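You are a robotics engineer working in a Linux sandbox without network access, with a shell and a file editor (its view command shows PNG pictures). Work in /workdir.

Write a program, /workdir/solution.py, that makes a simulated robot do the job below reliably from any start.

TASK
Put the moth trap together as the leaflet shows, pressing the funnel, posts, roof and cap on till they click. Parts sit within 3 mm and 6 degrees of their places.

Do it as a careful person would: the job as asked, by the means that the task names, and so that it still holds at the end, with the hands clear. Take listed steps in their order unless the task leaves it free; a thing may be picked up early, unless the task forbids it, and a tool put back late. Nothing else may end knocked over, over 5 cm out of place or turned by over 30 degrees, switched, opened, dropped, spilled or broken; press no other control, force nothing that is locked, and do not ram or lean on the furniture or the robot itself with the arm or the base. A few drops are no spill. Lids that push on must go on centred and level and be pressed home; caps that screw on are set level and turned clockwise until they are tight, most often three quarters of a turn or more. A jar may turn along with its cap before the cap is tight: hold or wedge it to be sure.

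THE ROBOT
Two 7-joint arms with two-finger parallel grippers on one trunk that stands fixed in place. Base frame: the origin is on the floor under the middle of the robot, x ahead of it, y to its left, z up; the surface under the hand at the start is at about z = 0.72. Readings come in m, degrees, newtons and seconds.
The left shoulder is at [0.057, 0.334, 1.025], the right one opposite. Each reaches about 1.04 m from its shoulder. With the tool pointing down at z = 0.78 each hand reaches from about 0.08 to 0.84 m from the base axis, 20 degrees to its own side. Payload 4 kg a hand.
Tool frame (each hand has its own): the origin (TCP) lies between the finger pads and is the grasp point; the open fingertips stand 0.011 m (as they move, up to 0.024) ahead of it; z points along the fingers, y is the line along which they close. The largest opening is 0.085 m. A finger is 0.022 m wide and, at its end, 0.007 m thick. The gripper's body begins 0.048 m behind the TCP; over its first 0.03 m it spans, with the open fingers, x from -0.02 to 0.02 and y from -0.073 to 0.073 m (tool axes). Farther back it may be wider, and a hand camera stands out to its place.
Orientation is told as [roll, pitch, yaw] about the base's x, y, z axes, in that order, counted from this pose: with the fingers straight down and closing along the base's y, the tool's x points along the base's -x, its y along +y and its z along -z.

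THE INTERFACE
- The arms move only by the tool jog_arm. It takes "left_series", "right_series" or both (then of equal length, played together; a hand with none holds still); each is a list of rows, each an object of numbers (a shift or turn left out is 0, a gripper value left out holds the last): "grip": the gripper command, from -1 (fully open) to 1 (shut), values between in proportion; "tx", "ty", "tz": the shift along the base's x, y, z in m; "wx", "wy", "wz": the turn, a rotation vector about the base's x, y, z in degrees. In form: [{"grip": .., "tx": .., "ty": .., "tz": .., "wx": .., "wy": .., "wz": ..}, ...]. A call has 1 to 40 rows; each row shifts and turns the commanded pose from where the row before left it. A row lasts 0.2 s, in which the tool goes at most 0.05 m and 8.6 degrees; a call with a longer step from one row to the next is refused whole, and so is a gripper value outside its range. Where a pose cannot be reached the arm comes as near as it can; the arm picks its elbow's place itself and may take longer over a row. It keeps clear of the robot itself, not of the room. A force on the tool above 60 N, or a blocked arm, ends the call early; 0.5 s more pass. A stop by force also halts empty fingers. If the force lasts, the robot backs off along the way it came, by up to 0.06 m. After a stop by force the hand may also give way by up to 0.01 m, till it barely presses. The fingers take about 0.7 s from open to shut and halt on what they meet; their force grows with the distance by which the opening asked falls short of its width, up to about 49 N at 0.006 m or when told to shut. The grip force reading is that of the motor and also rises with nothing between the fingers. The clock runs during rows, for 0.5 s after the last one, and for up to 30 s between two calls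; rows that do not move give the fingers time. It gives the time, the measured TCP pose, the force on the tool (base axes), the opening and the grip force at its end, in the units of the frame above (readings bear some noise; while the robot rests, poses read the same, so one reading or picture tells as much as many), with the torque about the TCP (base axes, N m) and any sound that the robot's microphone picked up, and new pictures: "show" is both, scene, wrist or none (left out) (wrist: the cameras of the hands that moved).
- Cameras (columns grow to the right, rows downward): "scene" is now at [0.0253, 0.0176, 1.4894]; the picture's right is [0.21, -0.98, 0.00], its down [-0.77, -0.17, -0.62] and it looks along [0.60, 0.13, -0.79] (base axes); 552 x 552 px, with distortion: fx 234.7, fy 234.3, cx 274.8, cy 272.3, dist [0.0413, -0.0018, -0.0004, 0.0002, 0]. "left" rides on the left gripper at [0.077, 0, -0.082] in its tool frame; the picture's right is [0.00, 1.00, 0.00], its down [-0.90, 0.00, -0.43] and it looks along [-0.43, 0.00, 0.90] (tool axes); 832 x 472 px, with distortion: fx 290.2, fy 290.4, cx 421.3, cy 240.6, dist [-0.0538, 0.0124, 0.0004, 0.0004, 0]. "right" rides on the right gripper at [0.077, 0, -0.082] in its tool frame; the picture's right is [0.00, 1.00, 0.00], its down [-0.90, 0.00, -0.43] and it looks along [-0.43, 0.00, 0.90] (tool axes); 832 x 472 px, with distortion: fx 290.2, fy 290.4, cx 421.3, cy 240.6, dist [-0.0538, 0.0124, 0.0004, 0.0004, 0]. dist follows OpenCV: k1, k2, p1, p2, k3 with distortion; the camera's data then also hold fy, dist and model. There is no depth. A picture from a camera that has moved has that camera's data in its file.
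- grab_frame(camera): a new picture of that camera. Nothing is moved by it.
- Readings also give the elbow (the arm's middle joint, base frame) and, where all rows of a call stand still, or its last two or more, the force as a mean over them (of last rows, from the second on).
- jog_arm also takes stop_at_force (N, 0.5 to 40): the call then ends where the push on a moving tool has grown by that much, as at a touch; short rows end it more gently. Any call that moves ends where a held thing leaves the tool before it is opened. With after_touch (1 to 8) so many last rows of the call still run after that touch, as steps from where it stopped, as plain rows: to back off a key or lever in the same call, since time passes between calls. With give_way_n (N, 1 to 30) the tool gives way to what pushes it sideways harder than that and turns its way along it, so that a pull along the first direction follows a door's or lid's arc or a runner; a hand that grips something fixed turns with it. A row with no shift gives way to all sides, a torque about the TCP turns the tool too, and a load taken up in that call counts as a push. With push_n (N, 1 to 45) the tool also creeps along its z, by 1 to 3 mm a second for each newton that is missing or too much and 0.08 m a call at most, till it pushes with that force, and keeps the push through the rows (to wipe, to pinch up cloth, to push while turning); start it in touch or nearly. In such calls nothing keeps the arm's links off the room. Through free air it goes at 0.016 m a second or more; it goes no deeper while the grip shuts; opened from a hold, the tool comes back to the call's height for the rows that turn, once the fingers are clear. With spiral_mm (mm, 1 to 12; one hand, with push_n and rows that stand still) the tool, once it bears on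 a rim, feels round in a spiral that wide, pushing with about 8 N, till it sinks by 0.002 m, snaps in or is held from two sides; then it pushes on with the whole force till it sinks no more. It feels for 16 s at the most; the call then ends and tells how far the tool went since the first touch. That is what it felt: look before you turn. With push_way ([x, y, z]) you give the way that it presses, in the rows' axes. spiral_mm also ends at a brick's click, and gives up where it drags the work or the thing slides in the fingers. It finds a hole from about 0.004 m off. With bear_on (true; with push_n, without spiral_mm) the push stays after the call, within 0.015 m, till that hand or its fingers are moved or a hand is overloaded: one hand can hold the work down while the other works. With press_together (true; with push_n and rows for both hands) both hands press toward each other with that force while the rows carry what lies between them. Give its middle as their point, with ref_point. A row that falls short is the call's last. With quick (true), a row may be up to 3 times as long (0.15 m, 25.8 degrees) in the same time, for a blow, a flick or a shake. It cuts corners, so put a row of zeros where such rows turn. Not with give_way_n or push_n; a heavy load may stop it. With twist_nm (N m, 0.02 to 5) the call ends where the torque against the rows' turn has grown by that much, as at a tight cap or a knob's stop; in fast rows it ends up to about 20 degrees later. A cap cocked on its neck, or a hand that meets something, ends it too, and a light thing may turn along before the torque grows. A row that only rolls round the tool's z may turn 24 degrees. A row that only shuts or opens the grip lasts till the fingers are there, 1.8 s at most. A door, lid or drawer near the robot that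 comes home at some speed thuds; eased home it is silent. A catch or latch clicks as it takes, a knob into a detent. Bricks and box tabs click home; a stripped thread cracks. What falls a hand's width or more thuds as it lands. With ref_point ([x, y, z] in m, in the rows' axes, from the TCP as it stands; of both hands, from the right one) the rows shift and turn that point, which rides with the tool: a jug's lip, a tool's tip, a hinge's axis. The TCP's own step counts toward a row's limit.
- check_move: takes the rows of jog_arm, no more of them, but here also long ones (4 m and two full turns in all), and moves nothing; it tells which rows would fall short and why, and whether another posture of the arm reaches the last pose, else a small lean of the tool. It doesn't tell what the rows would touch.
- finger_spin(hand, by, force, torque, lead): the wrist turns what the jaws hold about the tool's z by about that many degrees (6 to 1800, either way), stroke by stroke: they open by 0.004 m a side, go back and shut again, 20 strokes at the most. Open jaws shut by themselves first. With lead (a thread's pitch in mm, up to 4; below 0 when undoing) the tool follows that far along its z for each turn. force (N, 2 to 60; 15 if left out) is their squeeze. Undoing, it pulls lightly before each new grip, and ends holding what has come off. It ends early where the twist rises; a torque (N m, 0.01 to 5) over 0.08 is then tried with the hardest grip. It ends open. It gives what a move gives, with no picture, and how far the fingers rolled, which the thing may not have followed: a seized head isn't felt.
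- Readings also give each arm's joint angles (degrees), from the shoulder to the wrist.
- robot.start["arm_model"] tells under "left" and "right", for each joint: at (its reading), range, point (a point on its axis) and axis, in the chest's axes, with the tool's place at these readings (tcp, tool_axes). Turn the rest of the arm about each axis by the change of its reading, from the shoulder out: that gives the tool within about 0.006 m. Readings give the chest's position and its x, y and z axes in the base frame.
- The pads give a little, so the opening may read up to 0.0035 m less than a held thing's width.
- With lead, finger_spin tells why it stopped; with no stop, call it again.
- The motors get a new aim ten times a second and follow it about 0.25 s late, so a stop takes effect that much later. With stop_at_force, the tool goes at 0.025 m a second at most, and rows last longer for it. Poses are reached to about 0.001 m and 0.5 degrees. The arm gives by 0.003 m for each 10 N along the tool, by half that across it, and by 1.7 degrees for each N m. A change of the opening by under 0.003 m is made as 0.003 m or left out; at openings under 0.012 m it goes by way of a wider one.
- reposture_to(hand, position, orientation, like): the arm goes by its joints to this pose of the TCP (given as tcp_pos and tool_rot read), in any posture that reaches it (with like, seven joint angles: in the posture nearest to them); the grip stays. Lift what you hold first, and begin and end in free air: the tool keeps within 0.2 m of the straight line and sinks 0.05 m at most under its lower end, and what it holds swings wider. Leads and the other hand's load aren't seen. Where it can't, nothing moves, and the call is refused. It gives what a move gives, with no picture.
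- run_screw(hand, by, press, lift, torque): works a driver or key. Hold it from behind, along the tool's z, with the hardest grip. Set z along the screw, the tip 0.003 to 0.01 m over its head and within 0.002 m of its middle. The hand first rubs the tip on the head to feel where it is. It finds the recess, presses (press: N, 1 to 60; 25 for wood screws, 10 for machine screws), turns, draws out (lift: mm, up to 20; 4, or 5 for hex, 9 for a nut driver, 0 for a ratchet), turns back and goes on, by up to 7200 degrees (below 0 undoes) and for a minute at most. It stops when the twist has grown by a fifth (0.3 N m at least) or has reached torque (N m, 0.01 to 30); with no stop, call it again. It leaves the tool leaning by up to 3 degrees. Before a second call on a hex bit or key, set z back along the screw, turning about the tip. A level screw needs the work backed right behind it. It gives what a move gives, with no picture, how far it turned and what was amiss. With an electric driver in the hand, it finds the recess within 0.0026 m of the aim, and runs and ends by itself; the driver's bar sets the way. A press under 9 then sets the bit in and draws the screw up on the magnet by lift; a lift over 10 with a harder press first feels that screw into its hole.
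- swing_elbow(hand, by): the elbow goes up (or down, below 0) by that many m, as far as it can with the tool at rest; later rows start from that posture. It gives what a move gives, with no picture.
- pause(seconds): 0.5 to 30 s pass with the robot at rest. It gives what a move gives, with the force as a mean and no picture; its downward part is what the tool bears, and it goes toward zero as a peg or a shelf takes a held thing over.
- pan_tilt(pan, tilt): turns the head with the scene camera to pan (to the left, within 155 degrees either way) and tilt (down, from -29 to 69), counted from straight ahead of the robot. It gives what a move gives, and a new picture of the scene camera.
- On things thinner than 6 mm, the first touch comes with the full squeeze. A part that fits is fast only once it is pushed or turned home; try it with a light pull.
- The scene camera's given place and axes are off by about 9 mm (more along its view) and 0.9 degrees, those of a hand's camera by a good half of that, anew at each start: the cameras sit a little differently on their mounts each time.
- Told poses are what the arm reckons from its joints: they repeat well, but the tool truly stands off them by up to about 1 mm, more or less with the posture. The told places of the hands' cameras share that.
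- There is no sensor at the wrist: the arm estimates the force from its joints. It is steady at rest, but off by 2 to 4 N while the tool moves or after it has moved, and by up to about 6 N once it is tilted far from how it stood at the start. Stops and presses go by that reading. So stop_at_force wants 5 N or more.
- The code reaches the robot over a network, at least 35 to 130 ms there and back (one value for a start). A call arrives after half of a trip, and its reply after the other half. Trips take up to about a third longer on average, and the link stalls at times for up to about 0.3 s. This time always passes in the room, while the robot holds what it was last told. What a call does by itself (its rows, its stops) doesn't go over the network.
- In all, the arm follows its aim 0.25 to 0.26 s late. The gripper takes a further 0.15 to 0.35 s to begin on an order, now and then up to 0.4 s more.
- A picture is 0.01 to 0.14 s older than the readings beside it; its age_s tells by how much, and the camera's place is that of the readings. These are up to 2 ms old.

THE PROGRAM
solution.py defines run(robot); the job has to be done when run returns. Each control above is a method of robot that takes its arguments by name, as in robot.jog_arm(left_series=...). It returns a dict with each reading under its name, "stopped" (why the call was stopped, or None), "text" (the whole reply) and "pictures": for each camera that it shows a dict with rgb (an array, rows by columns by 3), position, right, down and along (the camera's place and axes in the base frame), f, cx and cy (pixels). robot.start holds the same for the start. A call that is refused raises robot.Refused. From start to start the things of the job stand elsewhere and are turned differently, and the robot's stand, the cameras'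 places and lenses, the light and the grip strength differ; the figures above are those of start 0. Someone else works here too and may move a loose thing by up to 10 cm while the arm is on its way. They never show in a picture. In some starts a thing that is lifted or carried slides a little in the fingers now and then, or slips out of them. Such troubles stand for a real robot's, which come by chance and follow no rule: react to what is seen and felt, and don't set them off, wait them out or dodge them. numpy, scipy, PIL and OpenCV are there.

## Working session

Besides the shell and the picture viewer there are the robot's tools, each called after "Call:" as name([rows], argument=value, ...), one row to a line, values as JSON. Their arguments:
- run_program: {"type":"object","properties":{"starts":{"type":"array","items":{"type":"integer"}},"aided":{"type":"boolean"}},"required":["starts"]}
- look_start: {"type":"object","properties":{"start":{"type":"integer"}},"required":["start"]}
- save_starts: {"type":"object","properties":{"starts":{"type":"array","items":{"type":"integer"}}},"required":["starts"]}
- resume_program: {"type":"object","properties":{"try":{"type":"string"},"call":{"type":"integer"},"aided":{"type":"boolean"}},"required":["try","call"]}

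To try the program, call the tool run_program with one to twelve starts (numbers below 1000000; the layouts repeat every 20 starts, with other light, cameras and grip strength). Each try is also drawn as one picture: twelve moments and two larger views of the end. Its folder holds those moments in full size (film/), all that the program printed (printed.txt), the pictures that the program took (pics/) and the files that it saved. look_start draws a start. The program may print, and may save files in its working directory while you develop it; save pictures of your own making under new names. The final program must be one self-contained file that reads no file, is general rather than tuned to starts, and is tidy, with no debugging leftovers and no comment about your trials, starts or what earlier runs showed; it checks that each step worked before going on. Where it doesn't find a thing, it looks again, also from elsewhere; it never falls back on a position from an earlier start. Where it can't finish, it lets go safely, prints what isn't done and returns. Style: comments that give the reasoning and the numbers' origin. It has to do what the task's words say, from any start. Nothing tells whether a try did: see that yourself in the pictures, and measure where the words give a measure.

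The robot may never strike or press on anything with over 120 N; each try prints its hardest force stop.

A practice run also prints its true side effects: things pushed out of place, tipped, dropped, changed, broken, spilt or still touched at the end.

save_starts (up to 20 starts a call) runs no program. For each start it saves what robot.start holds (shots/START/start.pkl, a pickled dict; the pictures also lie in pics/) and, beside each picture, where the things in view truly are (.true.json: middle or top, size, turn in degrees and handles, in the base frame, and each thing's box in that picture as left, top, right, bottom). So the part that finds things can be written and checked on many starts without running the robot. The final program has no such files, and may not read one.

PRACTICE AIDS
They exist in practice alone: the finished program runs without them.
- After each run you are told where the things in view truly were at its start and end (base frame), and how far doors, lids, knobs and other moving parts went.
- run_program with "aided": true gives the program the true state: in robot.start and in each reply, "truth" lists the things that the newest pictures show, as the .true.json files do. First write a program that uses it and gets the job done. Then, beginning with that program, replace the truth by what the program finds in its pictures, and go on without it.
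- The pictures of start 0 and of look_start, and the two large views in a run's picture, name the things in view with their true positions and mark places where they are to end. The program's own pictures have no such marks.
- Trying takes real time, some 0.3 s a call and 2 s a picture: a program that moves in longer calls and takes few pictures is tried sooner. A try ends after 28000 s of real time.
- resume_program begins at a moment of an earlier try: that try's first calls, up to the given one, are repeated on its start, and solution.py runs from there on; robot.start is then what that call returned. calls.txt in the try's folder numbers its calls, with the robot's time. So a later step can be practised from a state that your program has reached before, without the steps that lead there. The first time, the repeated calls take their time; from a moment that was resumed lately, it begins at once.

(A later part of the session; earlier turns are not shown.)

```bash
cd /workdir && cat runs/014_start22/notes.txt && cat runs/014_start22/printed.txt && wc -l src/*.py && cat dev/build.sh dev/dbg.py
```

```text
24 found roof [ 723.3  -232.05  733.81    1.      0.76]
24 found funnel [491.93 248.29 754.55   1.     0.87]
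24 found cap [634.76 478.65 727.88   1.     0.94]
24 found lure cage [786.18 421.42 756.33   1.     0.86]
24 found post 1 [ 506.84 -163.35  758.73    1.      0.83] [ 523.1  -210.41  758.09    1.      0.83] [ 539.42 -257.73  758.35    1.      0.83]
25 plan funnel left 0.09 [ 0.54  0.21  0.8  51.55 -0.13 -0.1   0.  ] [ 0.51 -0.    0.89 60.04 -0.12  0.07  0.  ]
29 follow [491.65 248.41 754.14] [-0.27  0.12 -0.4 ] 0.91 346
31 follow [491.67 248.22 754.2 ] [ 0.02 -0.19  0.06] 0.9 624
38 gripped 17.1 [-0.68  0.98 -0.1 ]
41 measure trap [455.37  28.57 720.31] [0.19 0.03 0.31] 0.05 0.97 169 held [-0.79  0.68  0.97] [ 0.43 -2.69  5.53] 0.72 186
48 down 0.71 [0.65 0.78 1.08] [-1.6  1.   0.1]
51 follow [455.93  29.01 800.28] [2.87 6.89 0.78] 0.68 222
55 press 3.0 0.1 [-1.41 -0.59  5.01] 0
56 press 6.0 0.2 [-2.51  0.47 10.62] 0
57 press 9.0 0.3 [-3.65  1.54 16.19] 0
58 press 12.0 0.4 [-4.76  2.69 21.72] 0
59 press 15.0 0.5 [-5.84  3.76 27.14] 0
60 press 18.0 0.8 [-6.7   4.62 30.94] 0
61 press 21.0 1.5 [-7.65  5.27 36.11] 1
63 clicks 1
64 follow [456.25  29.18 799.55] [ 0.32  0.16 -0.73] 0.72 216
65 cannot follow right 1.56 right hand would fall short: row 25, 26, 27, 28, 29, 30, 31, 32, 33, 34, 35 (row 25: the arm would meet the other arm; short by 0.042 m and 5.0 degrees; no clear posture reaches the last pose from here; it does with the tool turned by [21.0, 21.0, 0.0] degrees about the base axes)
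66 cannot follow right 1.56 right hand would fall short: row 25, 26, 27, 28, 29, 30, 31, 32, 33, 34, 35 (row 25: the arm would meet the other arm; short by 0.042 m and 2.0 degrees; no clear posture reaches the last pose from here; it does with the tool turned by [21.0, 21.0, 0.0] degrees about the base axes)
67 cannot follow right 1.61 right hand would fall short: row 25, 26, 27, 28, 29, 30, 31, 32, 33, 34, 35 (row 25: the arm would meet the other arm; short by 0.042 m and 7.0 degrees; no clear posture reaches the last pose from here; it does with the tool turned by [21.0, 21.0, 0.0] degrees about the base axes)
68 cannot follow right 1.63 right hand would fall short: row 25, 26, 27, 28, 29, 30, 31, 32, 33, 34, 35 (row 25: the arm would meet the other arm; short by 0.042 m and 0.0 degrees; no clear posture reaches the last pose from here; it does with the tool turned by [21.0, 21.0, 0.0] degrees about the base axes)
69 cannot follow right 1.73 right hand would fall short: row 25, 26, 27, 28, 29, 30, 31, 32, 33, 34, 35 (row 25: the arm would meet the other arm; short by 0.042 m and 9.0 degrees; no clear posture reaches the last pose from here; it does with the tool turned by [21.0, 21.0, 0.0] degrees about the base axes)
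70 cannot follow right 1.77 right hand would fall short: row 25, 26, 27, 28, 29, 30, 31, 32, 33, 34, 35 (row 25: the arm would meet the other arm; short by 0.042 m and 2.0 degrees; no clear posture reaches the last pose from here; it does with the tool turned by [21.0, 21.0, 0.0] degrees about the base axes)
71 cannot follow right 1.91 right hand would fall short: row 25, 26, 27, 28, 29, 30, 31, 32, 33, 34, 35 (row 25: the arm would meet the other arm; short by 0.042 m and 11.0 degrees; no clear posture reaches the last pose from here; it does with the tool turned by [21.0, 21.0, 0.0] degrees about the base axes)
72 cannot follow right 1.96 right hand would fall short: row 25, 26, 27, 28, 29, 30, 31, 32, 33, 34, 35 (row 25: the arm would meet the other arm; short by 0.042 m and 5.0 degrees; no clear posture reaches the last pose from here; it does with the tool turned by [21.0, 21.0, 0.0] degrees about the base axes)
73 cannot follow right 2.15 right hand would fall short: row 25, 26, 27, 28, 29, 30, 31, 32, 33, 34, 35 (row 25: the arm would meet the other arm; short by 0.04 m and 13.0 degrees; no clear posture reaches the last pose from here; it does with the tool turned by [21.0, 21.0, 0.0] degrees about the base axes)
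74 cannot follow right 2.87 right hand would fall short: row 25, 26, 27, 28, 29, 30, 31, 32, 33, 34, 35 (row 25: the arm would meet the other arm; short by 0.041 m and 16.0 degrees; no clear posture reaches the last pose from here; it does with the tool turned by [21.0, 21.0, 0.0] degrees about the base axes)
75 cannot follow right 3.15 right hand would fall short: row 25, 26, 27, 28, 29, 30, 31, 32, 33, 34, 35 (row 25: the arm would meet the other arm; short by 0.042 m and 7.0 degrees; no clear posture reaches the last pose from here; it does with the tool turned by [21.0, 21.0, 0.0] degrees about the base axes)
76 cannot follow right 3.17 right hand would fall short: row 26, 27, 28, 29, 30, 31, 32, 33, 34, 35 (row 26: the arm would meet the other arm; short by 0.018 m and 2.0 degrees; no clear posture reaches the last pose from here; it does with the tool turned by [8.0, 29.0, 4.0] degrees about the base axes)
76 SETBACK post 1 no hand can get at it
97 found roof [ 723.68 -232.5   733.48    1.      0.97]
97 found cap [634.9  478.49 727.67   1.     0.92]
97 found lure cage [786.54 420.89 756.05   1.     0.95]
97 found post 1 [ 539.72 -257.68  758.06    1.      0.94] [ 523.52 -210.21  757.97    1.      0.91] [ 507.07 -162.95  757.78    1.      0.8 ]
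98 plan post 1 right 1.74 [  0.54  -0.26   0.78 -75.    -0.08   0.     0.  ] [  0.46   0.09   0.92 -45.91  -0.12   0.01   0.  ]
101 follow [ 539.56 -256.68  757.91] [-0.16  1.   -0.15] 0.73 46
103 follow [ 539.55 -256.72  757.97] [-0.02 -0.04  0.05] 0.76 98
109 gripped 12.9 [0.54 0.41 0.47]
111 measure trap [456.03  29.68 719.44] [-0.51  0.88 -0.56] 89.33 0.86 237 held [-0.05  0.01 -0.14] [0.03 0.09 0.  ] 0.95 39
113 measure trap [455.71  29.73 719.74] [-0.28 -0.01 -0.26] 89.29 0.85 223 held [-0.09 -0.   -0.35] [ 0.04 -0.99 -0.  ] 0.8 33
119 down 0.81 [0.12 0.04 0.81] [2.  0.4 1.4]
120 press 3.0 0.1 [ 1.35 -0.3   5.84] 0
121 press 6.0 0.4 [ 0.84 -0.82 10.36] 0
122 press 9.0 0.4 [-0.23 -0.7  13.77] 0
123 press 12.0 0.2 [-1.23 -0.55 17.7 ] 0
124 press 15.0 0.3 [-1.02 -0.58 21.33] 0
125 press 18.0 1.3 [-2.12 -0.42 25.06] 1
128 clicks 1
129 follow [455.44  29.83 824.01] [-0.39  0.27  0.01] 0.85 328
130 plan post 2 right 1.71 [  0.52  -0.21   0.78 -75.01  -0.01  -0.01   0.  ] [  0.4    0.     0.92 -45.92  -0.     0.02   0.  ]
133 follow [ 523.47 -209.48  757.93] [-0.05  0.73 -0.04] 0.65 41
135 follow [ 523.22 -209.5   757.8 ] [-0.25 -0.02 -0.14] 0.71 92
138 gripped 12.9 [ 0.18 -0.5   0.94]
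140 measure trap [454.89  29.5  719.75] [-0.39 -0.06 -0.25] 89.17 0.91 353 held [ 0.02 -0.01 -0.34] [ 0.1  -0.08  0.  ] 1.0 42
142 measure trap [454.84  29.34 719.86] [-0.03 -0.14 -0.14] 89.15 0.86 311 held [ 0.04 -0.04 -0.62] [ 0.23 -0.88  0.01] 0.85 35
148 down 1.32 [-0.34 -0.07  1.32] [-0.3  0.1  0.1]
149 press 3.0 0.1 [-0.95 -0.74  5.04] 0
150 press 6.0 0.1 [-1.84 -2.   10.53] 0
151 press 9.0 0.2 [-2.82 -2.04 16.11] 0
152 press 12.0 0.3 [-3.46 -3.03 21.53] 0
153 press 15.0 0.4 [-4.42 -4.1  26.95] 0
154 press 18.0 1.3 [-4.97 -6.34 31.26] 1
157 clicks 1
158 follow [454.32  29.47 823.94] [-0.7  -0.16 -0.06] 0.9 384
159 plan post 3 right 1.77 [  0.51  -0.16   0.78 -75.    -0.01  -0.01   0.  ] [  0.51  -0.     0.92 -45.85  -0.12   0.07   0.  ]
162 follow [ 506.87 -162.32  757.94] [-0.2   0.63  0.16] 0.78 50
164 follow [ 506.94 -162.39  757.91] [ 0.06 -0.06 -0.03] 0.82 106
171 gripped 12.9 [-0.35  0.09  0.33]
173 measure trap [454.71  29.35 719.52] [ 0.33 -0.02 -0.48] 89.24 0.73 276 held [ 0.01 -0.06  0.16] [-0.1   0.08  0.  ] 0.62 26
175 measure trap [454.77  29.44 719.45] [ 0.1   0.09 -0.55] 89.17 0.72 264 held [-0.08 -0.05 -0.16] [ 0.19 -0.81  0.  ] 0.63 26
181 down 0.97 [ 0.23 -0.06  0.97] [1.5 0.2 1.5]
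182 press 3.0 0.1 [ 0.78 -0.35  6.1 ] 0
183 press 6.0 0.2 [-0.22 -1.42 10.84] 0
184 press 9.0 0.2 [-0.49 -2.01 15.48] 0
185 press 12.0 0.3 [-1.3  -2.55 19.54] 0
186 press 15.0 0.5 [-1.83 -3.48 24.1 ] 0
187 press 18.0 1.4 [-1.77 -4.03 26.22] 1
190 clicks 1
191 follow [454.45  29.42 823.6 ] [-0.3  -0.12 -0.4 ] 0.72 310
192 plan roof right 1.77 [   0.72   -0.23    0.75 -139.25    7.91   -8.78    0.  ] [  0.45   0.03   0.95 -90.02  11.9   -0.04   0.  ]
195 follow [ 725.55 -231.63  733.24] [ 1.87  0.87 -0.25] 0.9 208
197 follow [ 725.64 -231.57  732.8 ] [ 0.09  0.06 -0.44] 0.86 370
204 gripped 44.1 [ 0.55 -0.37 -0.6 ]
207 measure trap [454.79  28.91 719.34] [ 0.4   0.15 -0.67] 90.34 0.81 260 held [-0.01 -0.13  0.58] [-0.04 -0.47 -0.05] 0.71 120
214 down 0.74 [0.09 0.61 0.73] [0.3 1.4 0.3]
215 press 3.0 0.0 [-0.21  1.01  4.73] 0
216 press 6.0 0.1 [-0.66  1.39  9.18] 0
217 press 9.0 0.1 [-0.11  0.78 13.79] 0
218 press 12.0 0.3 [-1.16 -0.43 18.56] 0
219 press 15.0 1.1 [-1.62 -1.87 21.16] 1
222 clicks 1
223 follow [454.7   29.26 830.38] [-0.16 -0.31  0.13] 0.8 159
224 cannot follow left 5.03 left hand would fall short: row 27, 28, 29, 30, 31, 32, 33, 34, 35 (row 27: the arm would meet the other arm; short by 0.019 m and 0.0 degrees; no clear posture reaches the last pose from here; it does with the tool turned by [-12.0, -7.0, -6.0] degrees about the base axes)
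225 cannot follow left 5.07 left hand would fall short: row 28, 29, 30, 31, 32, 33, 34, 35 (row 28: the arm would meet the other arm; short by 0.041 m and 7.0 degrees; another posture of the arm reaches the last pose)
226 cannot follow left 5.14 left hand would fall short: row 28, 29, 30, 31, 32, 33, 34, 35 (row 28: the arm would meet the other arm; short by 0.048 m and 11.0 degrees; another posture of the arm reaches the last pose)
227 cannot follow left 5.23 left hand would fall short: row 28, 29, 30, 31, 32, 33, 34, 35 (row 28: the arm would meet the other arm; short by 0.047 m and 9.0 degrees; another posture of the arm reaches the last pose)
228 cannot follow left 5.39 left hand would fall short: row 28, 29, 30, 31, 32, 33, 34, 35 (row 28: the arm would meet the other arm; short by 0.04 m and 8.0 degrees; another posture of the arm reaches the last pose)
229 cannot follow left 5.42 left hand would fall short: row 28, 29, 30, 31, 32, 33, 34, 35 (row 28: the arm would meet the other arm; short by 0.043 m and 6.0 degrees; another posture of the arm reaches the last pose)
230 cannot follow left 5.44 left hand would fall short: row 27, 28, 29, 30, 31, 32, 33, 34, 35 (row 27: the arm would meet the other arm; short by 0.058 m and 2.0 degrees; no clear posture reaches the last pose from here; it does with the tool turned by [-12.0, -7.0, -6.0] degrees about the base axes)
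231 cannot follow left 5.5 left hand would fall short: row 27, 28, 29, 30, 31, 32, 33, 34, 35 (row 27: the arm would meet the other arm; short by 0.025 m and 1.0 degrees; no clear posture reaches the last pose from here; it does with the tool turned by [-10.0, -10.0, -3.0] degrees about the base axes)
232 cannot follow left 5.61 left hand would fall short: row 28, 29, 30, 31, 32, 33, 34, 35 (row 28: the arm would meet the other arm; short by 0.05 m and 12.0 degrees; another posture of the arm reaches the last pose)
233 cannot follow left 5.95 left hand would fall short: row 28, 29, 30, 31, 32, 33, 34, 35 (row 28: the arm would meet the other arm; short by 0.046 m and 7.0 degrees; another posture of the arm reaches the last pose)
234 cannot follow left 6.0 left hand would fall short: row 27, 28, 29, 30, 31, 32, 33, 34, 35 (row 27: the arm would meet the other arm; short by 0.026 m and 0.0 degrees; no clear posture reaches the last pose from here; it does with the tool turned by [-10.0, -10.0, -3.0] degrees about the base axes)
235 cannot follow left 6.02 left hand would fall short: row 28, 29, 30, 31, 32, 33, 34, 35 (row 28: the arm would meet the other arm; short by 0.04 m and 9.0 degrees; another posture of the arm reaches the last pose)
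235 SETBACK lure cage no hand can get at it
257 found cap [635.69 478.27 727.89   1.     0.96]
257 found lure cage [787.52 422.02 755.77   1.     0.92]
258 plan lure cage left 5.06 [  0.78   0.42   0.8   28.61  10.82 -19.41   0.  ] [  0.45   0.03   0.97  27.36   9.99 -19.45   0.  ]
262 follow [785.51 421.59 755.5 ] [-2.01 -0.43 -0.26] 0.97 119
264 follow [785.97 421.83 755.24] [ 0.46  0.24 -0.26] 0.97 241
271 gripped 33.9 [-0.27 -0.5   0.69]
273 measure trap [453.95  27.66 719.73] [-1.09 -0.32 -0.27] -107.71 0.75 172 held [-0.34  0.64 -0.29] [ 0.13 -0.03 -0.11] 0.86 87
275 measure trap [454.22  27.99 719.59] [ 0.19  0.24 -0.41] -107.78 0.71 173 held [-0.26  0.64 -0.42] [ 0.11 -0.19 -0.09] 0.86 87
281 down -2.13 [ 1.25  0.01 -2.11] [-0.5  0.3  1.3]
283 clicks 0
284 follow [453.35  27.51 839.81] [-0.76 -0.45 -1.44] 0.74 242
285 plan cap left 0.26 [ 0.64  0.48  0.74 89.95  0.01 -0.02  0.  ] [ 0.45  0.03  0.98 54.61  0.17 -0.01  0.  ]
288 follow [634.02 478.28 727.78] [-1.67  0.02 -0.11] 0.89 55
290 follow [634.05 478.24 727.6 ] [ 0.03 -0.04 -0.17] 0.94 116
297 gripped 36.3 [ 0.65  0.66 -0.01]
299 measure trap [453.95  26.83 719.7 ] [ 0.44 -0.87 -0.3 ] -110.39 0.7 126 held [-0.24  0.57  0.19] [-0.3   0.31  0.  ] 1.0 31
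301 measure trap [453.68  26.85 719.82] [-0.17  0.06 -0.18] -110.38 0.69 121 held [-0.42  0.52  0.14] [-0.16  0.82  0.  ] 0.94 29
307 down -1.14 [ 0.59 -0.29 -1.14] [-0.8  0.9  0.2]
308 press 3.0 0.3 [-1.44  1.72  4.75] 0
309 press 6.0 0.4 [-1.04  2.52  9.39] 0
310 press 9.0 1.6 [-1.79  3.57 12.72] 1
313 clicks 1
314 follow [453.83  27.03 845.19] [ 0.22  0.34 -1.06] 0.7 150post 1: no hand can get at it
lure cage: no hand can get at it
calls 316 cpu 33
   90 src/a_head.py
  150 src/b_shapes.py
  235 src/c_vision.py
   99 src/d_find.py
  198 src/e_hand.py
   92 src/f_plan.py
  265 src/g_job.py
 1129 total
#!/bin/bash
# build.sh [extra files]: development build; build.sh -f: final build (lines ending in '# DEV' dropped)
cd /workdir
if [ "$1" = "-f" ]; then cat src/*.py | grep -v '# DEV$' | sed -e :a -e '/^\n*$/{$d;N;ba' -e '}' > solution.py
else cat src/*.py "$@" dev/dbg.py > solution.py; fi
python -m py_compile solution.py && wc -l solution.py


# ---- development wrapper (not part of the final program)
import pickle as _pickle, time as _time, traceback as _tb
np.set_printoptions(suppress=True,linewidth=200)
class _Robot:
    def __init__(s,r): s._r=r; s.start=r.start; s.Refused=r.Refused; s.log=[]; s.n=0; s._keep('start',{},r.start)
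    def _keep(s,name,kw,reply):
        d=dict(reply)
        if d.get('pictures'): d['pictures']={c:{k:(cv2.imencode('.png',v)[1] if k=='rgb' else v) for k,v in p.items()} for c,p in d['pictures'].items()}
        s.log.append((name,kw,d))
    def __getattr__(s,name):
        def call(**kw):
            global LAST
            try: reply=getattr(s._r,name)(**kw)
            except s._r.Refused as e: s.log.append((name,kw,{'refused':str(e)})); raise
            s._keep(name,kw,reply); LAST=reply; return reply
        return call
_run=run
def run(robot):
    global ROBOT
    ROBOT=r=_Robot(robot); t=_time.process_time()
    try: _run(r)
    except Exception: print(_tb.format_exc())
    finally:
        _pickle.dump(r.log,open('log.pkl','wb')); open('notes.txt','w').write('\n'.join(NOTES))
        print('calls',len(r.log),'cpu %.0f'%(_time.process_time()-t))
NOTES=[]
def note(*a): NOTES.append('%d '%len(ROBOT.log)+' '.join(str(np.round(x,2)) if isinstance(x,(float,np.ndarray,np.floating)) else str(x) for x in a))
```

```bash
cd /workdir && cat src/a_head.py src/b_shapes.py src/c_vision.py
```

```text
"""Put the moth trap together: bucket, funnel, three posts, roof, lure cage, cap.

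Parts are found by fitting models of their round outlines to the hand cameras' pictures. Just
before a part goes in, both it and the trap are measured again, because the trap slides easily
and a part may have shifted in the fingers. Lengths are in m, angles in degrees, forces in N.
"""
import copy
import functools
import itertools
from dataclasses import dataclass

import cv2
import numpy as np
from numpy.linalg import inv, norm
from scipy.ndimage import gaussian_filter1d, map_coordinates
from scipy.spatial.transform import Rotation, Slerp

TABLE = 0.72                        # height of the work top, as the task gives it
UP = np.array([0.0, 0.0, 1.0])
DOWNWARD = np.diag([-1.0, 1.0, -1.0])       # the tool's axes at roll = pitch = yaw = 0


class Setback(Exception):
    """A step did not work, but it can be begun again after a fresh look."""


class Lost(Setback):
    """The part has left the fingers."""


# ---------------------------------------------------------------------------------- poses

def pose(rotation=np.eye(3), place=(0, 0, 0)):
    T = np.eye(4)
    T[:3, :3], T[:3, 3] = rotation, place
    return T


def shift(*place):
    return pose(place=place)


def rotation(vector):
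    return cv2.Rodrigues(np.radians(np.asarray(vector, float)))[0]


def turn(x=0.0, y=0.0, z=0.0):
    return pose(rotation([x, y, z]))


def rotation_vector(R):
    return Rotation.from_matrix(R).as_rotvec(degrees=True)


def apply(T, points):
    return np.asarray(points) @ T[:3, :3].T + T[:3, 3]


def unit(v):
    return v / np.maximum(norm(v, axis=-1, keepdims=True), 1e-12)


def angle_between(a, b):
    return np.degrees(np.arccos(np.clip(unit(a) @ unit(b), -1, 1)))


def swing(a, b):
    """Rotation vector of the shortest turn from direction a to direction b."""
    axis = np.cross(a, b)
    return (unit(axis) if norm(axis) > 1e-9 else np.array([1.0, 0, 0])) * angle_between(a, b)


def heading(v):
    return np.degrees(np.arctan2(v[1], v[0]))


def wrapped(angle, period=360):
    return (angle + period / 2) % period - period / 2


def tool_pose(place, yaw, lean=(0, 0, 0)):
    return pose(rotation(lean) @ rotation([0, 0, yaw]) @ DOWNWARD, place)


def yaw_and_lean(T):
    """The inverse of tool_pose."""
    lean = swing(-UP, T[:3, 2])
    return heading((rotation(-lean) @ T[:3, :3] @ DOWNWARD)[:, 0]), lean



# ------------------------------------------------------------------------------- the parts

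YELLOW, GREEN, WHITE, ORANGE, HIDDEN = range(5)


class Shape:
    """Cylinders along the z axis, and the circles that show on their upper faces."""

    def __init__(self, solids, circles=(), symmetry=0, scale=0.001):
        in_metres = np.array([1] + [scale] * 5)
        # colour, x, y, radius, foot, top
        self.solids = np.reshape(solids, (-1, 6)) * in_metres
        # colour, x, y, radius, height, and 1 if it is lighter within or -1 if darker
        self.circles = np.reshape(circles, (-1, 6)) * np.r_[in_metres[:5], 1]
        self.symmetry = symmetry        # the turn after which it looks the same; 0 if round
        self.colour = int(self.solids[-1, 0])
        self.radius, self.height = self.solids[:, 3].max(), self.solids[:, 5].max()

    def joined(self, other, place):
        x, y, z = place
        return Shape(np.r_[self.solids, other.solids + [0, x, y, 0, z, z]],
                     np.r_[self.circles, other.circles + [0, x, y, 0, z, 0]],
                     symmetry=360, scale=1)

    @functools.cache
    def ring_samples(self, spacing):
        """Rows of point, tangent, colour, radius and sign along all circles; rims have sign 0."""
        rims = [(*solid[:4], z, 0) for solid in self.solids for z in solid[4:]]
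        return np.array([
            (x + radius * np.cos(a), y + radius * np.sin(a), z, -np.sin(a), np.cos(a), 0,
             colour, radius, sign) for colour, x, y, radius, z, sign in [*self.circles, *rims]
            for a in np.linspace(0, 2 * np.pi, int(np.clip(6 * radius, 0.04, 0.3) / spacing), False)])

    def flank_samples(self, eye, spacing):
        """The same along the lines where the cylinders' flanks turn away from the eye."""
        rows = []
        for (colour, x, y, radius, foot, top), side in itertools.product(self.solids, (1, -1)):
            away = np.hypot(eye[0] - x, eye[1] - y)
            if away > 1.2 * radius:
                a = np.arctan2(eye[1] - y, eye[0] - x) + side * np.arccos(radius / away)
                x, y = x + radius * np.cos(a), y + radius * np.sin(a)
                rows += [(x, y, z, 0, 0, 1, colour, radius, 0)
                         for z in np.arange(foot + 0.001, top, spacing)]
        return np.reshape(rows, (-1, 9))

    def entry(self, eye, rays, shrink=0.0):
        """How far each ray goes until it enters each cylinder; infinity if it passes by."""
        _, x, y, radius, foot, top = self.solids.T
        off, flat, rise = eye[:2] - np.c_[x, y], rays[:, :2], rays[:, 2:] + 1e-12
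        a = np.sum(flat ** 2, 1, keepdims=True) + 1e-12
        middle = -flat @ off.T / a
        square = middle ** 2 - (np.sum(off ** 2, 1) - (radius - shrink) ** 2) / a
        half = np.sqrt(np.abs(square))
        ends = (foot + shrink - eye[2]) / rise, (top - shrink - eye[2]) / rise
        near = np.maximum(middle - half, np.minimum(*ends))
        far = np.minimum(middle + half, np.maximum(*ends))
        return np.where((square > 0) & (near < far) & (far > 0), near, np.inf)


# Sizes in mm from the middle of each part's foot, as measured in close pictures of the parts.
SOCKETS = [59 * rotation([0, 0, angle])[:2, 0] for angle in (0, 120, 240)]
BUCKET = Shape([(WHITE, 0, 0, 66, 0, 96), (WHITE, 0, 0, 72, 96, 100)],
               [(WHITE, 0, 0, 72, 100, 1), (WHITE, 0, 0, 69, 100, -1)])
FUNNEL = Shape([(YELLOW, 0, 0, 76, 0, 55)] + [(YELLOW, *s, 9.5, 55, 68) for s in SOCKETS],
               [(YELLOW, 0, 0, 44, 55, -1)] + [(YELLOW, *s, 4.3, 67, -1) for s in SOCKETS]
               + [(YELLOW, *s, 9.5, 68, 1) for s in SOCKETS], symmetry=120)
POST = Shape([(GREEN, 0, 0, 2.8, 0, 61), (GREEN, 0, 0, 4, 2, 59), (GREEN, 0, 0, 6.5, 12.5, 48.5)])
ROOF = Shape([(GREEN, 0, 0, 81.5, 0, 6), (GREEN, 0, 0, 21, 6, 25)],
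             [(GREEN, 0, 0, 21, 25, 1), (GREEN, 0, 0, 13.7, 24, -1)]
             + [(GREEN, *s, 4.6, 6, -1) for s in SOCKETS], symmetry=120)
CAGE = Shape([(WHITE, 0, 0, 13.25, 0, 50), (WHITE, 0, 0, 17.5, 50, 66), (WHITE, 0, 0, 14, 66, 72)],
             [(WHITE, 0, 0, 10.5, 72, -1)])
CAP = Shape([(YELLOW, 0, 0, 18.5, 0, 16)])


class Thing:
    """A shape at a pose. `doubt` holds the likely errors of that pose: three shifts and three
    turns in the axes of `pivot`, or in the base's axes about the thing's middle. Without one, the
    thing stands level at a known height, which is off only by the arm's own error."""

    def __init__(self, shape, T, doubt=None, pivot=None):
        self.shape, self.T, self.pivot = shape, T, pivot
        self.stands_at = T[2, 3] if doubt is None else None
        self.doubt = np.array((0.02, 0.02, 0.0007, 0.2, 0.2, 10) if doubt is None else doubt)
        self.agreement = self.edges_seen = 0

    def level(self):
        """Set a standing thing straight again, so that errors do not add up from fit to fit."""
        if self.stands_at is not None:
            x, y, _ = self.middle
            self.T = shift(x, y, self.stands_at) @ turn(z=heading(self.T[:, 0]))

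    def moved(self, T):
        return Thing(self.shape, T @ self.T, self.doubt, T @ self.pivot)

    @property
    def middle(self):
        return apply(self.T, UP * self.shape.height / 2)

    def columns(self):
        """Upright columns (x, y, radius, top) from the table up that hold all of it."""
        _, x, y, radius, foot, top = self.shape.solids.T
        if self.T[2, 2] > 0.9:
            tops = apply(self.T, np.c_[x, y, top])
            return np.c_[tops[:, :2], radius, tops[:, 2]]
        axis = apply(self.T, np.linspace(0, self.shape.height, 5)[:, None] * UP)
        return np.c_[axis[:, :2], np.full(5, self.shape.radius), axis[:, 2] + self.shape.radius]


def lying(shape, height, slope=0):
    """Poses of a shape on its side, its middle at that height, at headings 15 degrees apart."""
    return [turn(z=yaw) @ shift(0, 0, height) @ turn(y=90 - slope) @ shift(0, 0, -shape.height / 2)
            for yaw in range(0, 360, 15)]


@dataclass(eq=False)
class Part:
    """How a part may be found, held and fitted."""
    name: str
    shape: Shape
    grips: list                 # frames of the places to hold: z along them, y across the jaws
    width: float                # what the jaws close on
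    floor: float                # the lowest that a fingertip may go on it
    seat: tuple = (0, 0, 0)     # its foot in the finished trap, from the bucket's foot
    depth: float = 0.0          # how far above its seat it rests if it misses the opening
    clicks: bool = True
    upright: Thing = None       # how it stands on the table, if not simply on its foot
    fallen: tuple = ()          # poses in which it may lie after a fall


def parts_in_order():
    """The bucket, then the other parts in the leaflet's order."""
    # The bucket is held by its wall, which leans out by 5.7 degrees.
    wall = [turn(z=yaw) @ shift(0, 0.0693, 0.088) @ turn(x=-5.7) for yaw in range(0, 360, 20)]
    # The funnel is too wide for the jaws. A boss closed on radially bears its weight squarely.
    bosses = [turn(z=yaw - 90) @ shift(0, 0.059, 0.062) for yaw in (0, 120, 240)]
    # The rack hides a post's lower pin and holds it 7.5 mm off the table.
    racked = Shape(np.maximum(POST.solids, [0, 0, 0, 0, 0.0125, 0]), scale=1)
    posts = [Part(f'post {k + 1}', POST, [shift(0, 0, 0.04)], 0.013, 0.022, (*socket / 1000, 0.147),
                  0.012, upright=Thing(racked, shift(0, 0, 0.0075)), fallen=lying(POST, 0.0065)[:12])
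             for k, socket in enumerate(SOCKETS)]
    return [Part('bucket', BUCKET, wall, 0.004, 0.07),
            Part('funnel', FUNNEL, bosses, 0.019, 0.0568, (0, 0, 0.091), 0.009),
            *posts,
            Part('roof', ROOF, [shift(0, 0, 0.017)], 0.043, 0.0085, (0, 0, 0.1955), 0.0125),
            Part('lure cage', CAGE, [shift(0, 0, 0.06)], 0.035, 0.0525, (0, 0, 0.1705), 0.05,
                 clicks=False, fallen=lying(CAGE, 0.0163, slope=4.9)),
            Part('cap', CAP, [shift(0, 0, 0.009)], 0.037, 0.002, (0, 0, 0.2365), 0.006)]


# ---------------------------------------------------------------------------------- seeing

# Weights of red, green and blue. The first three mixes rise across the outline of a yellow, green
# or white part, the next three across the holes and steps on its faces. The last is brightness.
MIXES = np.float32([[0.4, 0.4, -0.8], [-1, 0.5, 0], [0, 0, 0],
                    [0.5, 0.5, -0.3], [-1, 1.5, 0], [0.3, 0.5, 0.2]])


def fingertip(gap):
    """How far the fingertips stand ahead of the TCP; the linkage swings them back as it opens."""
    return np.interp(gap, [0, 0.015, 0.04, 0.06, 0.085], [0.0237, 0.024, 0.0223, 0.0189, 0.0107])


class View:
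    """A picture from a hand's camera, with the tool's pose at which it was taken."""

    def __init__(self, picture, hand):
        self.hand, self.tool = hand, hand.tool
        self.focal = np.array([picture['f'], picture['fy']])
        self.centre, self.lens = np.array([picture['cx'], picture['cy']]), picture['dist']
        rgb = picture['rgb'].astype(np.float32)
        self.size = np.array(rgb.shape[1::-1])
        # The table fills most of any picture: making it mid grey takes out the colour cast.
        pale = (rgb.max(2) > 50) & (rgb.min(2) > 0.6 * rgb.max(2))
        rgb = cv2.GaussianBlur(rgb * (128 / np.median(rgb[pale], 0)), (0, 0), 0.6)
        self.mixes = np.moveaxis(rgb @ MIXES.T, 2, 0).copy()
        hue, saturation, value = cv2.split(cv2.cvtColor(rgb, cv2.COLOR_RGB2HSV))
        self.colours = np.full(hue.shape, WHITE, np.uint8)
        self.colours[(saturation > 0.22) & (hue > 20) & (hue < 65)] = ORANGE
        self.colours[(saturation > 0.3) & (hue > 50 - 14 * saturation) & (hue < 70)] = YELLOW
        self.colours[(saturation > 0.2) & (hue >= 70) & (hue < 170)] = GREEN
        self.colours[value < 15] = GREEN        # the only part that shade turns this dark
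        self.hide_fingers(hand.gap)

    @property
    def camera(self):
        return self.tool @ self.hand.mount

    def project(self, points):
        x, y, z = apply(inv(self.camera), points).T
        x, y = x / np.maximum(z, 0.01), y / np.maximum(z, 0.01)
        k1, k2, p1, p2, _ = self.lens
        r2 = np.minimum(x * x + y * y, 9)
        radial = 1 + k1 * r2 + k2 * r2 * r2
        return np.stack([x * radial + 2 * p1 * x * y + p2 * (r2 + 2 * x * x),
                         y * radial + 2 * p2 * x * y + p1 * (r2 + 2 * y * y)],
                        -1) * self.focal + self.centre

    def rays(self, pixels):
        flat = (np.reshape(pixels, (-1, 1, 2)) - self.centre) / self.focal
        flat = cv2.undistortPoints(flat, np.eye(3), self.lens)[:, 0]
        return unit(np.c_[flat, np.ones(len(flat))] @ self.camera[:3, :3].T)

    def at_height(self, pixel, height):
        ray, eye = self.rays(pixel)[0], self.camera[:3, 3]
        return eye + ray * (height - eye[2]) / ray[2]

    def hide_fingers(self, gap):
        half, tip = gap / 2, fingertip(gap)
        # Corners of one finger's pad and links in the tool's axes, traced in the pictures.
        pad = [(0.01, half, tip), (0.01, half + 0.007, tip), (0.0065, half + 0.013, tip - 0.007),
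               (0.011, half, tip - 0.038), (0.0065, half + 0.016, tip - 0.04)]
        links = [(0.0065, y, z) for y, z in ((half, tip - 0.039), (half + 0.033, tip - 0.04),
                                             (0.083, -0.052), (0.083, -0.065), (0, -0.065))]
        mask = np.zeros_like(self.colours)
        for block, side in itertools.product((pad, links), (1, -1)):
            corners = np.r_[np.multiply(block, (1, side, 1)), np.multiply(block, (-1, side, 1))]
            outline = cv2.convexHull(self.project(apply(self.tool, corners)).astype(np.int32))
            cv2.fillConvexPoly(mask, outline, 1)
        margin = 7 if self.hand.calibrated else 25
        mask = cv2.dilate(mask, np.ones((margin, margin), np.uint8))
        mask[:3] = mask[-3:] = mask[:, :3] = mask[:, -3:] = 1
        self.colours[mask > 0] = HIDDEN

    def index(self, pixels):
        nearest = np.clip(np.rint(pixels), 0, self.size - 1).astype(int)
        return nearest[..., 1], nearest[..., 0]

    def colour_at(self, pixels):
        return self.colours[self.index(pixels)]


class Edges:
    """The edges that a thing ought to show in a view: points on them, and for each the pixel
    direction in which its mix of colours rises."""

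    def __init__(self, view, thing, others=(), spacing=0.0025):
        shape, T = thing.shape, thing.T
        eye = apply(inv(T), view.camera[:3, 3])
        samples = np.r_[shape.ring_samples(spacing), shape.flank_samples(eye, spacing)]
        points, tangents = samples[:, :3], samples[:, 3:6]
        colours, radii, signs = samples[:, 6].astype(int), samples[:, 7], samples[:, 8]
        places = apply(T, points)
        pixels = view.project(places)
        along = view.project(apply(T, points + tangents * 1e-4)) - pixels
        normals = unit(along)[:, ::-1] * (1, -1)
        ranges = norm(points - eye, axis=1)

        # The rim or flank of a cylinder is outline only where its colour ends there.
        own = shape.solids[:, 0] == colours[:, None]
        ahead, behind = ((np.isfinite(shape.entry(eye, view.rays(pixels + step * normals)
                                                  @ T[:3, :3])) & own).any(1) for step in (1, -1))
        outline = signs == 0
        keep = ~outline | (ahead != behind)
        # Tangents run anticlockwise, so from above the normals point into their circles.
        normals *= np.where(outline, 2 * ahead - 1, signs)[:, None]
        keep &= outline | (eye[2] > points[:, 2] + 0.2 * ranges)
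        keep &= view.colour_at(pixels) != HIDDEN
        keep &= shape.entry(eye, unit(points - eye), 0.0004).min(1) > ranges - 0.003
        for other in others:
            local = inv(other.T)
            origin = apply(local, view.camera[:3, 3])
            rays = unit(apply(local, places) - origin)
            keep &= other.shape.entry(origin, rays, -0.001).min(1) > ranges
        # The bucket tapers, which cylinders cannot show: only its rim counts.
        keep &= ~(outline & (colours == WHITE) & (radii > 0.05))

        self.places, self.pixels, self.normals = places[keep], pixels[keep], normals[keep]
        self.colours, self.outline = colours[keep], outline[keep]
        self.mix = self.colours + 3 * ~self.outline
        self.sizes = (radii / ranges * view.focal[0])[keep]
        # Yellow and white may be lighter or darker than what lies behind them. The cameras blur
        # colour more than brightness, so a step of brightness either way sharpens their outline.
        self.either_way = self.outline & (self.colours != GREEN)

    def misfit(self, view, reach):
        """Pixels along each normal to the real edge; NaN where there is none within reach."""
        steps = np.arange(-reach - 2, reach + 2.1, 0.5)
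        line = self.pixels[:, None] + self.normals[:, None] * steps[:, None]
        across = self.normals[:, None, ::-1] * (1, -1)
        spots = np.moveaxis([line - across, line, line + across], 3, 0)[::-1]

        def rise(mix):
            profile = map_coordinates(view.mixes, np.broadcast_arrays(mix, *spots), order=1).mean(0)
            return 2 * gaussian_filter1d(profile, 1.2, order=1, mode='nearest')

        slope = rise(self.mix[:, None]) + np.abs(rise(5)) * self.either_way[:, None]
        before, here, after = slope[:, :-2], slope[:, 1:-1], slope[:, 2:]
        nearness = 1 - 0.7 * (steps[1:-1] / np.clip(self.sizes, 2, reach)[:, None]) ** 2
        # 2.5 grey levels a pixel is above both the grain and the figure of the wood.
        peak = (here > 2.5) & (here >= before) & (here > after) & (nearness > 0.2)
        peak &= view.colour_at(line[:, 1:-1]) != HIDDEN
        inside = view.colour_at(line[:, 1:-1] + 2.5 * self.normals[:, None])
        peak &= (inside == self.colours[:, None]) | ~self.outline[:, None]
        best = np.arange(len(line)), np.argmax(here * nearness * peak, 1)
        a, b, c = before[best], here[best], after[best]
        found = steps[1:-1][best[1]] + 0.25 * (a - c) / np.minimum(a - 2 * b + c, -1e-6)
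        return np.where(peak[best], found, np.nan)

    def best_shift(self, view, reach):
        """Slide the edges over the picture: how well they fit at best (0 to 1), and where."""
        steps = np.arange(-reach, reach + 1, 1 + reach // 12)
        shifts = np.stack(np.meshgrid(steps, steps), -1).reshape(-1, 2)
        some = slice(None, None, 1 + len(self.pixels) // (60 if reach > 12 else 300))
        flat = np.array([1, view.size[0]])      # from a pixel to its place in the flattened picture
        high, low = (np.rint(self.pixels[some] + k * self.normals[some]).astype(int) @ flat[:, None]
                     + shifts @ flat for k in (2, -2))

        def rise(mix):
            start = mix * view.colours.size
            return view.mixes.take(high + start, mode='clip') - view.mixes.take(low + start, mode='clip')

        strength = rise(self.mix[some, None]) + np.abs(rise(5)) * self.either_way[some, None]
        inside, outside = view.colours.take(high, mode='clip'), view.colours.take(low, mode='clip')
        strength *= (inside == self.colours[some, None]) | ~self.outline[some, None]
        strength *= (inside != HIDDEN) & (outside != HIDDEN)
        scores = np.tanh(strength / 30).mean(0)
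        return scores.max(), shifts[scores.argmax()]


def displaced(T, step, pivot):
    return pivot @ pose(rotation(step[3:]), step[:3]) @ inv(pivot) @ T


def leverage(places, pull, frame):
    """Pixels that edges move for a unit shift along, and a degree's turn about, a frame's axes."""
    torque = np.radians(np.cross(places - frame[:3, 3], pull))
    return np.c_[pull @ frame[:3, :3], torque @ frame[:3, :3]]


def adjust(things, views, reaches=(4, 2.5, 2), behind=(), mount_of=None):
    """Move the things, and the given hand's camera on its mount, until their edges fit the
    pictures. Each pose is drawn back to where it began as far as its doubt warrants."""
    for thing in things:
        thing.level()
    pivots = [shift(*t.middle) if t.pivot is None else t.pivot for t in things]
    # The unknowns come in sixes. The mount is off by some 5 mm and 0.5 degrees (task). The rest
    # only take up small errors: the arm's from view to view, and the way blur moves an edge.
    doubt = np.array([t.doubt for t in things]
                     + [np.repeat([0.005, 0.5], 3) * (mount_of is not None)]
                     + [np.repeat([0.0002, 0.04], 3) * (len(views) > 1)] * len(views)
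                     + [np.full(6, 0.3)])
    mount, total = len(things), np.zeros(doubt.shape)
    for reach in reaches:
        rows, misfits, owners = [], [], []
        for (v, view), (k, thing) in itertools.product(enumerate(views), enumerate(things)):
            edges = Edges(view, thing, [t for t in (*things, *behind) if t is not thing])
            pull = np.stack([np.sum((view.project(edges.places + nudge) - edges.pixels)
                                    * edges.normals, 1) for nudge in np.eye(3) * 1e-5], 1) * 1e5
            row = np.zeros((len(pull), *doubt.shape))
            row[:, k] = leverage(edges.places, pull, pivots[k])
            row[:, mount] = row[:, mount + 1 + v] = -leverage(edges.places, pull, view.camera)
            row[:, -1] = np.eye(6)[edges.mix]
            row *= doubt
            misfits.append(edges.misfit(view, reach) - np.sum((row * total)[:, mount + 1:], (1, 2)))
            rows.append(row.reshape(len(row), doubt.size))
            owners.append(np.full(len(row), k))
        rows, misfits, owners = map(np.concatenate, (rows, misfits, owners))
        J, e = rows[np.isfinite(misfits)], misfits[np.isfinite(misfits)]
        step = np.zeros(doubt.size)
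        for tolerance in np.geomspace(2 * reach, reach / 4, 8):
            # Stray edges lose their weight. Neighbours err alike, so each counts as true to 0.7 px.
            weighted = J.T / (1 + ((e - J @ step) / tolerance) ** 2) / 0.7 ** 2
            step = np.linalg.solve(weighted @ J + np.eye(doubt.size), weighted @ e - total.ravel())
        fits = np.abs(np.nan_to_num(misfits - rows @ step, nan=9)) < 1
        total += step.reshape(-1, 6)
        step = step.reshape(-1, 6) * doubt
        for k, thing in enumerate(things):
            thing.T = displaced(thing.T, step[k], pivots[k])
            thing.edges_seen = fits[owners == k].sum()
            thing.agreement = thing.edges_seen / max(np.sum(owners == k), 1)
        if mount_of:
            mount_of.mount = displaced(mount_of.mount, step[mount], mount_of.mount)


def slid(view, thing, reach, others=()):
    """The thing's best score within `reach` pixels, and the level pose that has it."""
    edges = Edges(view, thing, others, spacing=0.004)
    if len(edges.pixels) < 15:
        return 0.0, thing.T
    score, offset = edges.best_shift(view, reach)
    place = edges.places.mean(0)
    return score, shift(*view.at_height(view.project(place) + offset, place[2]) - place) @ thing.T
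```

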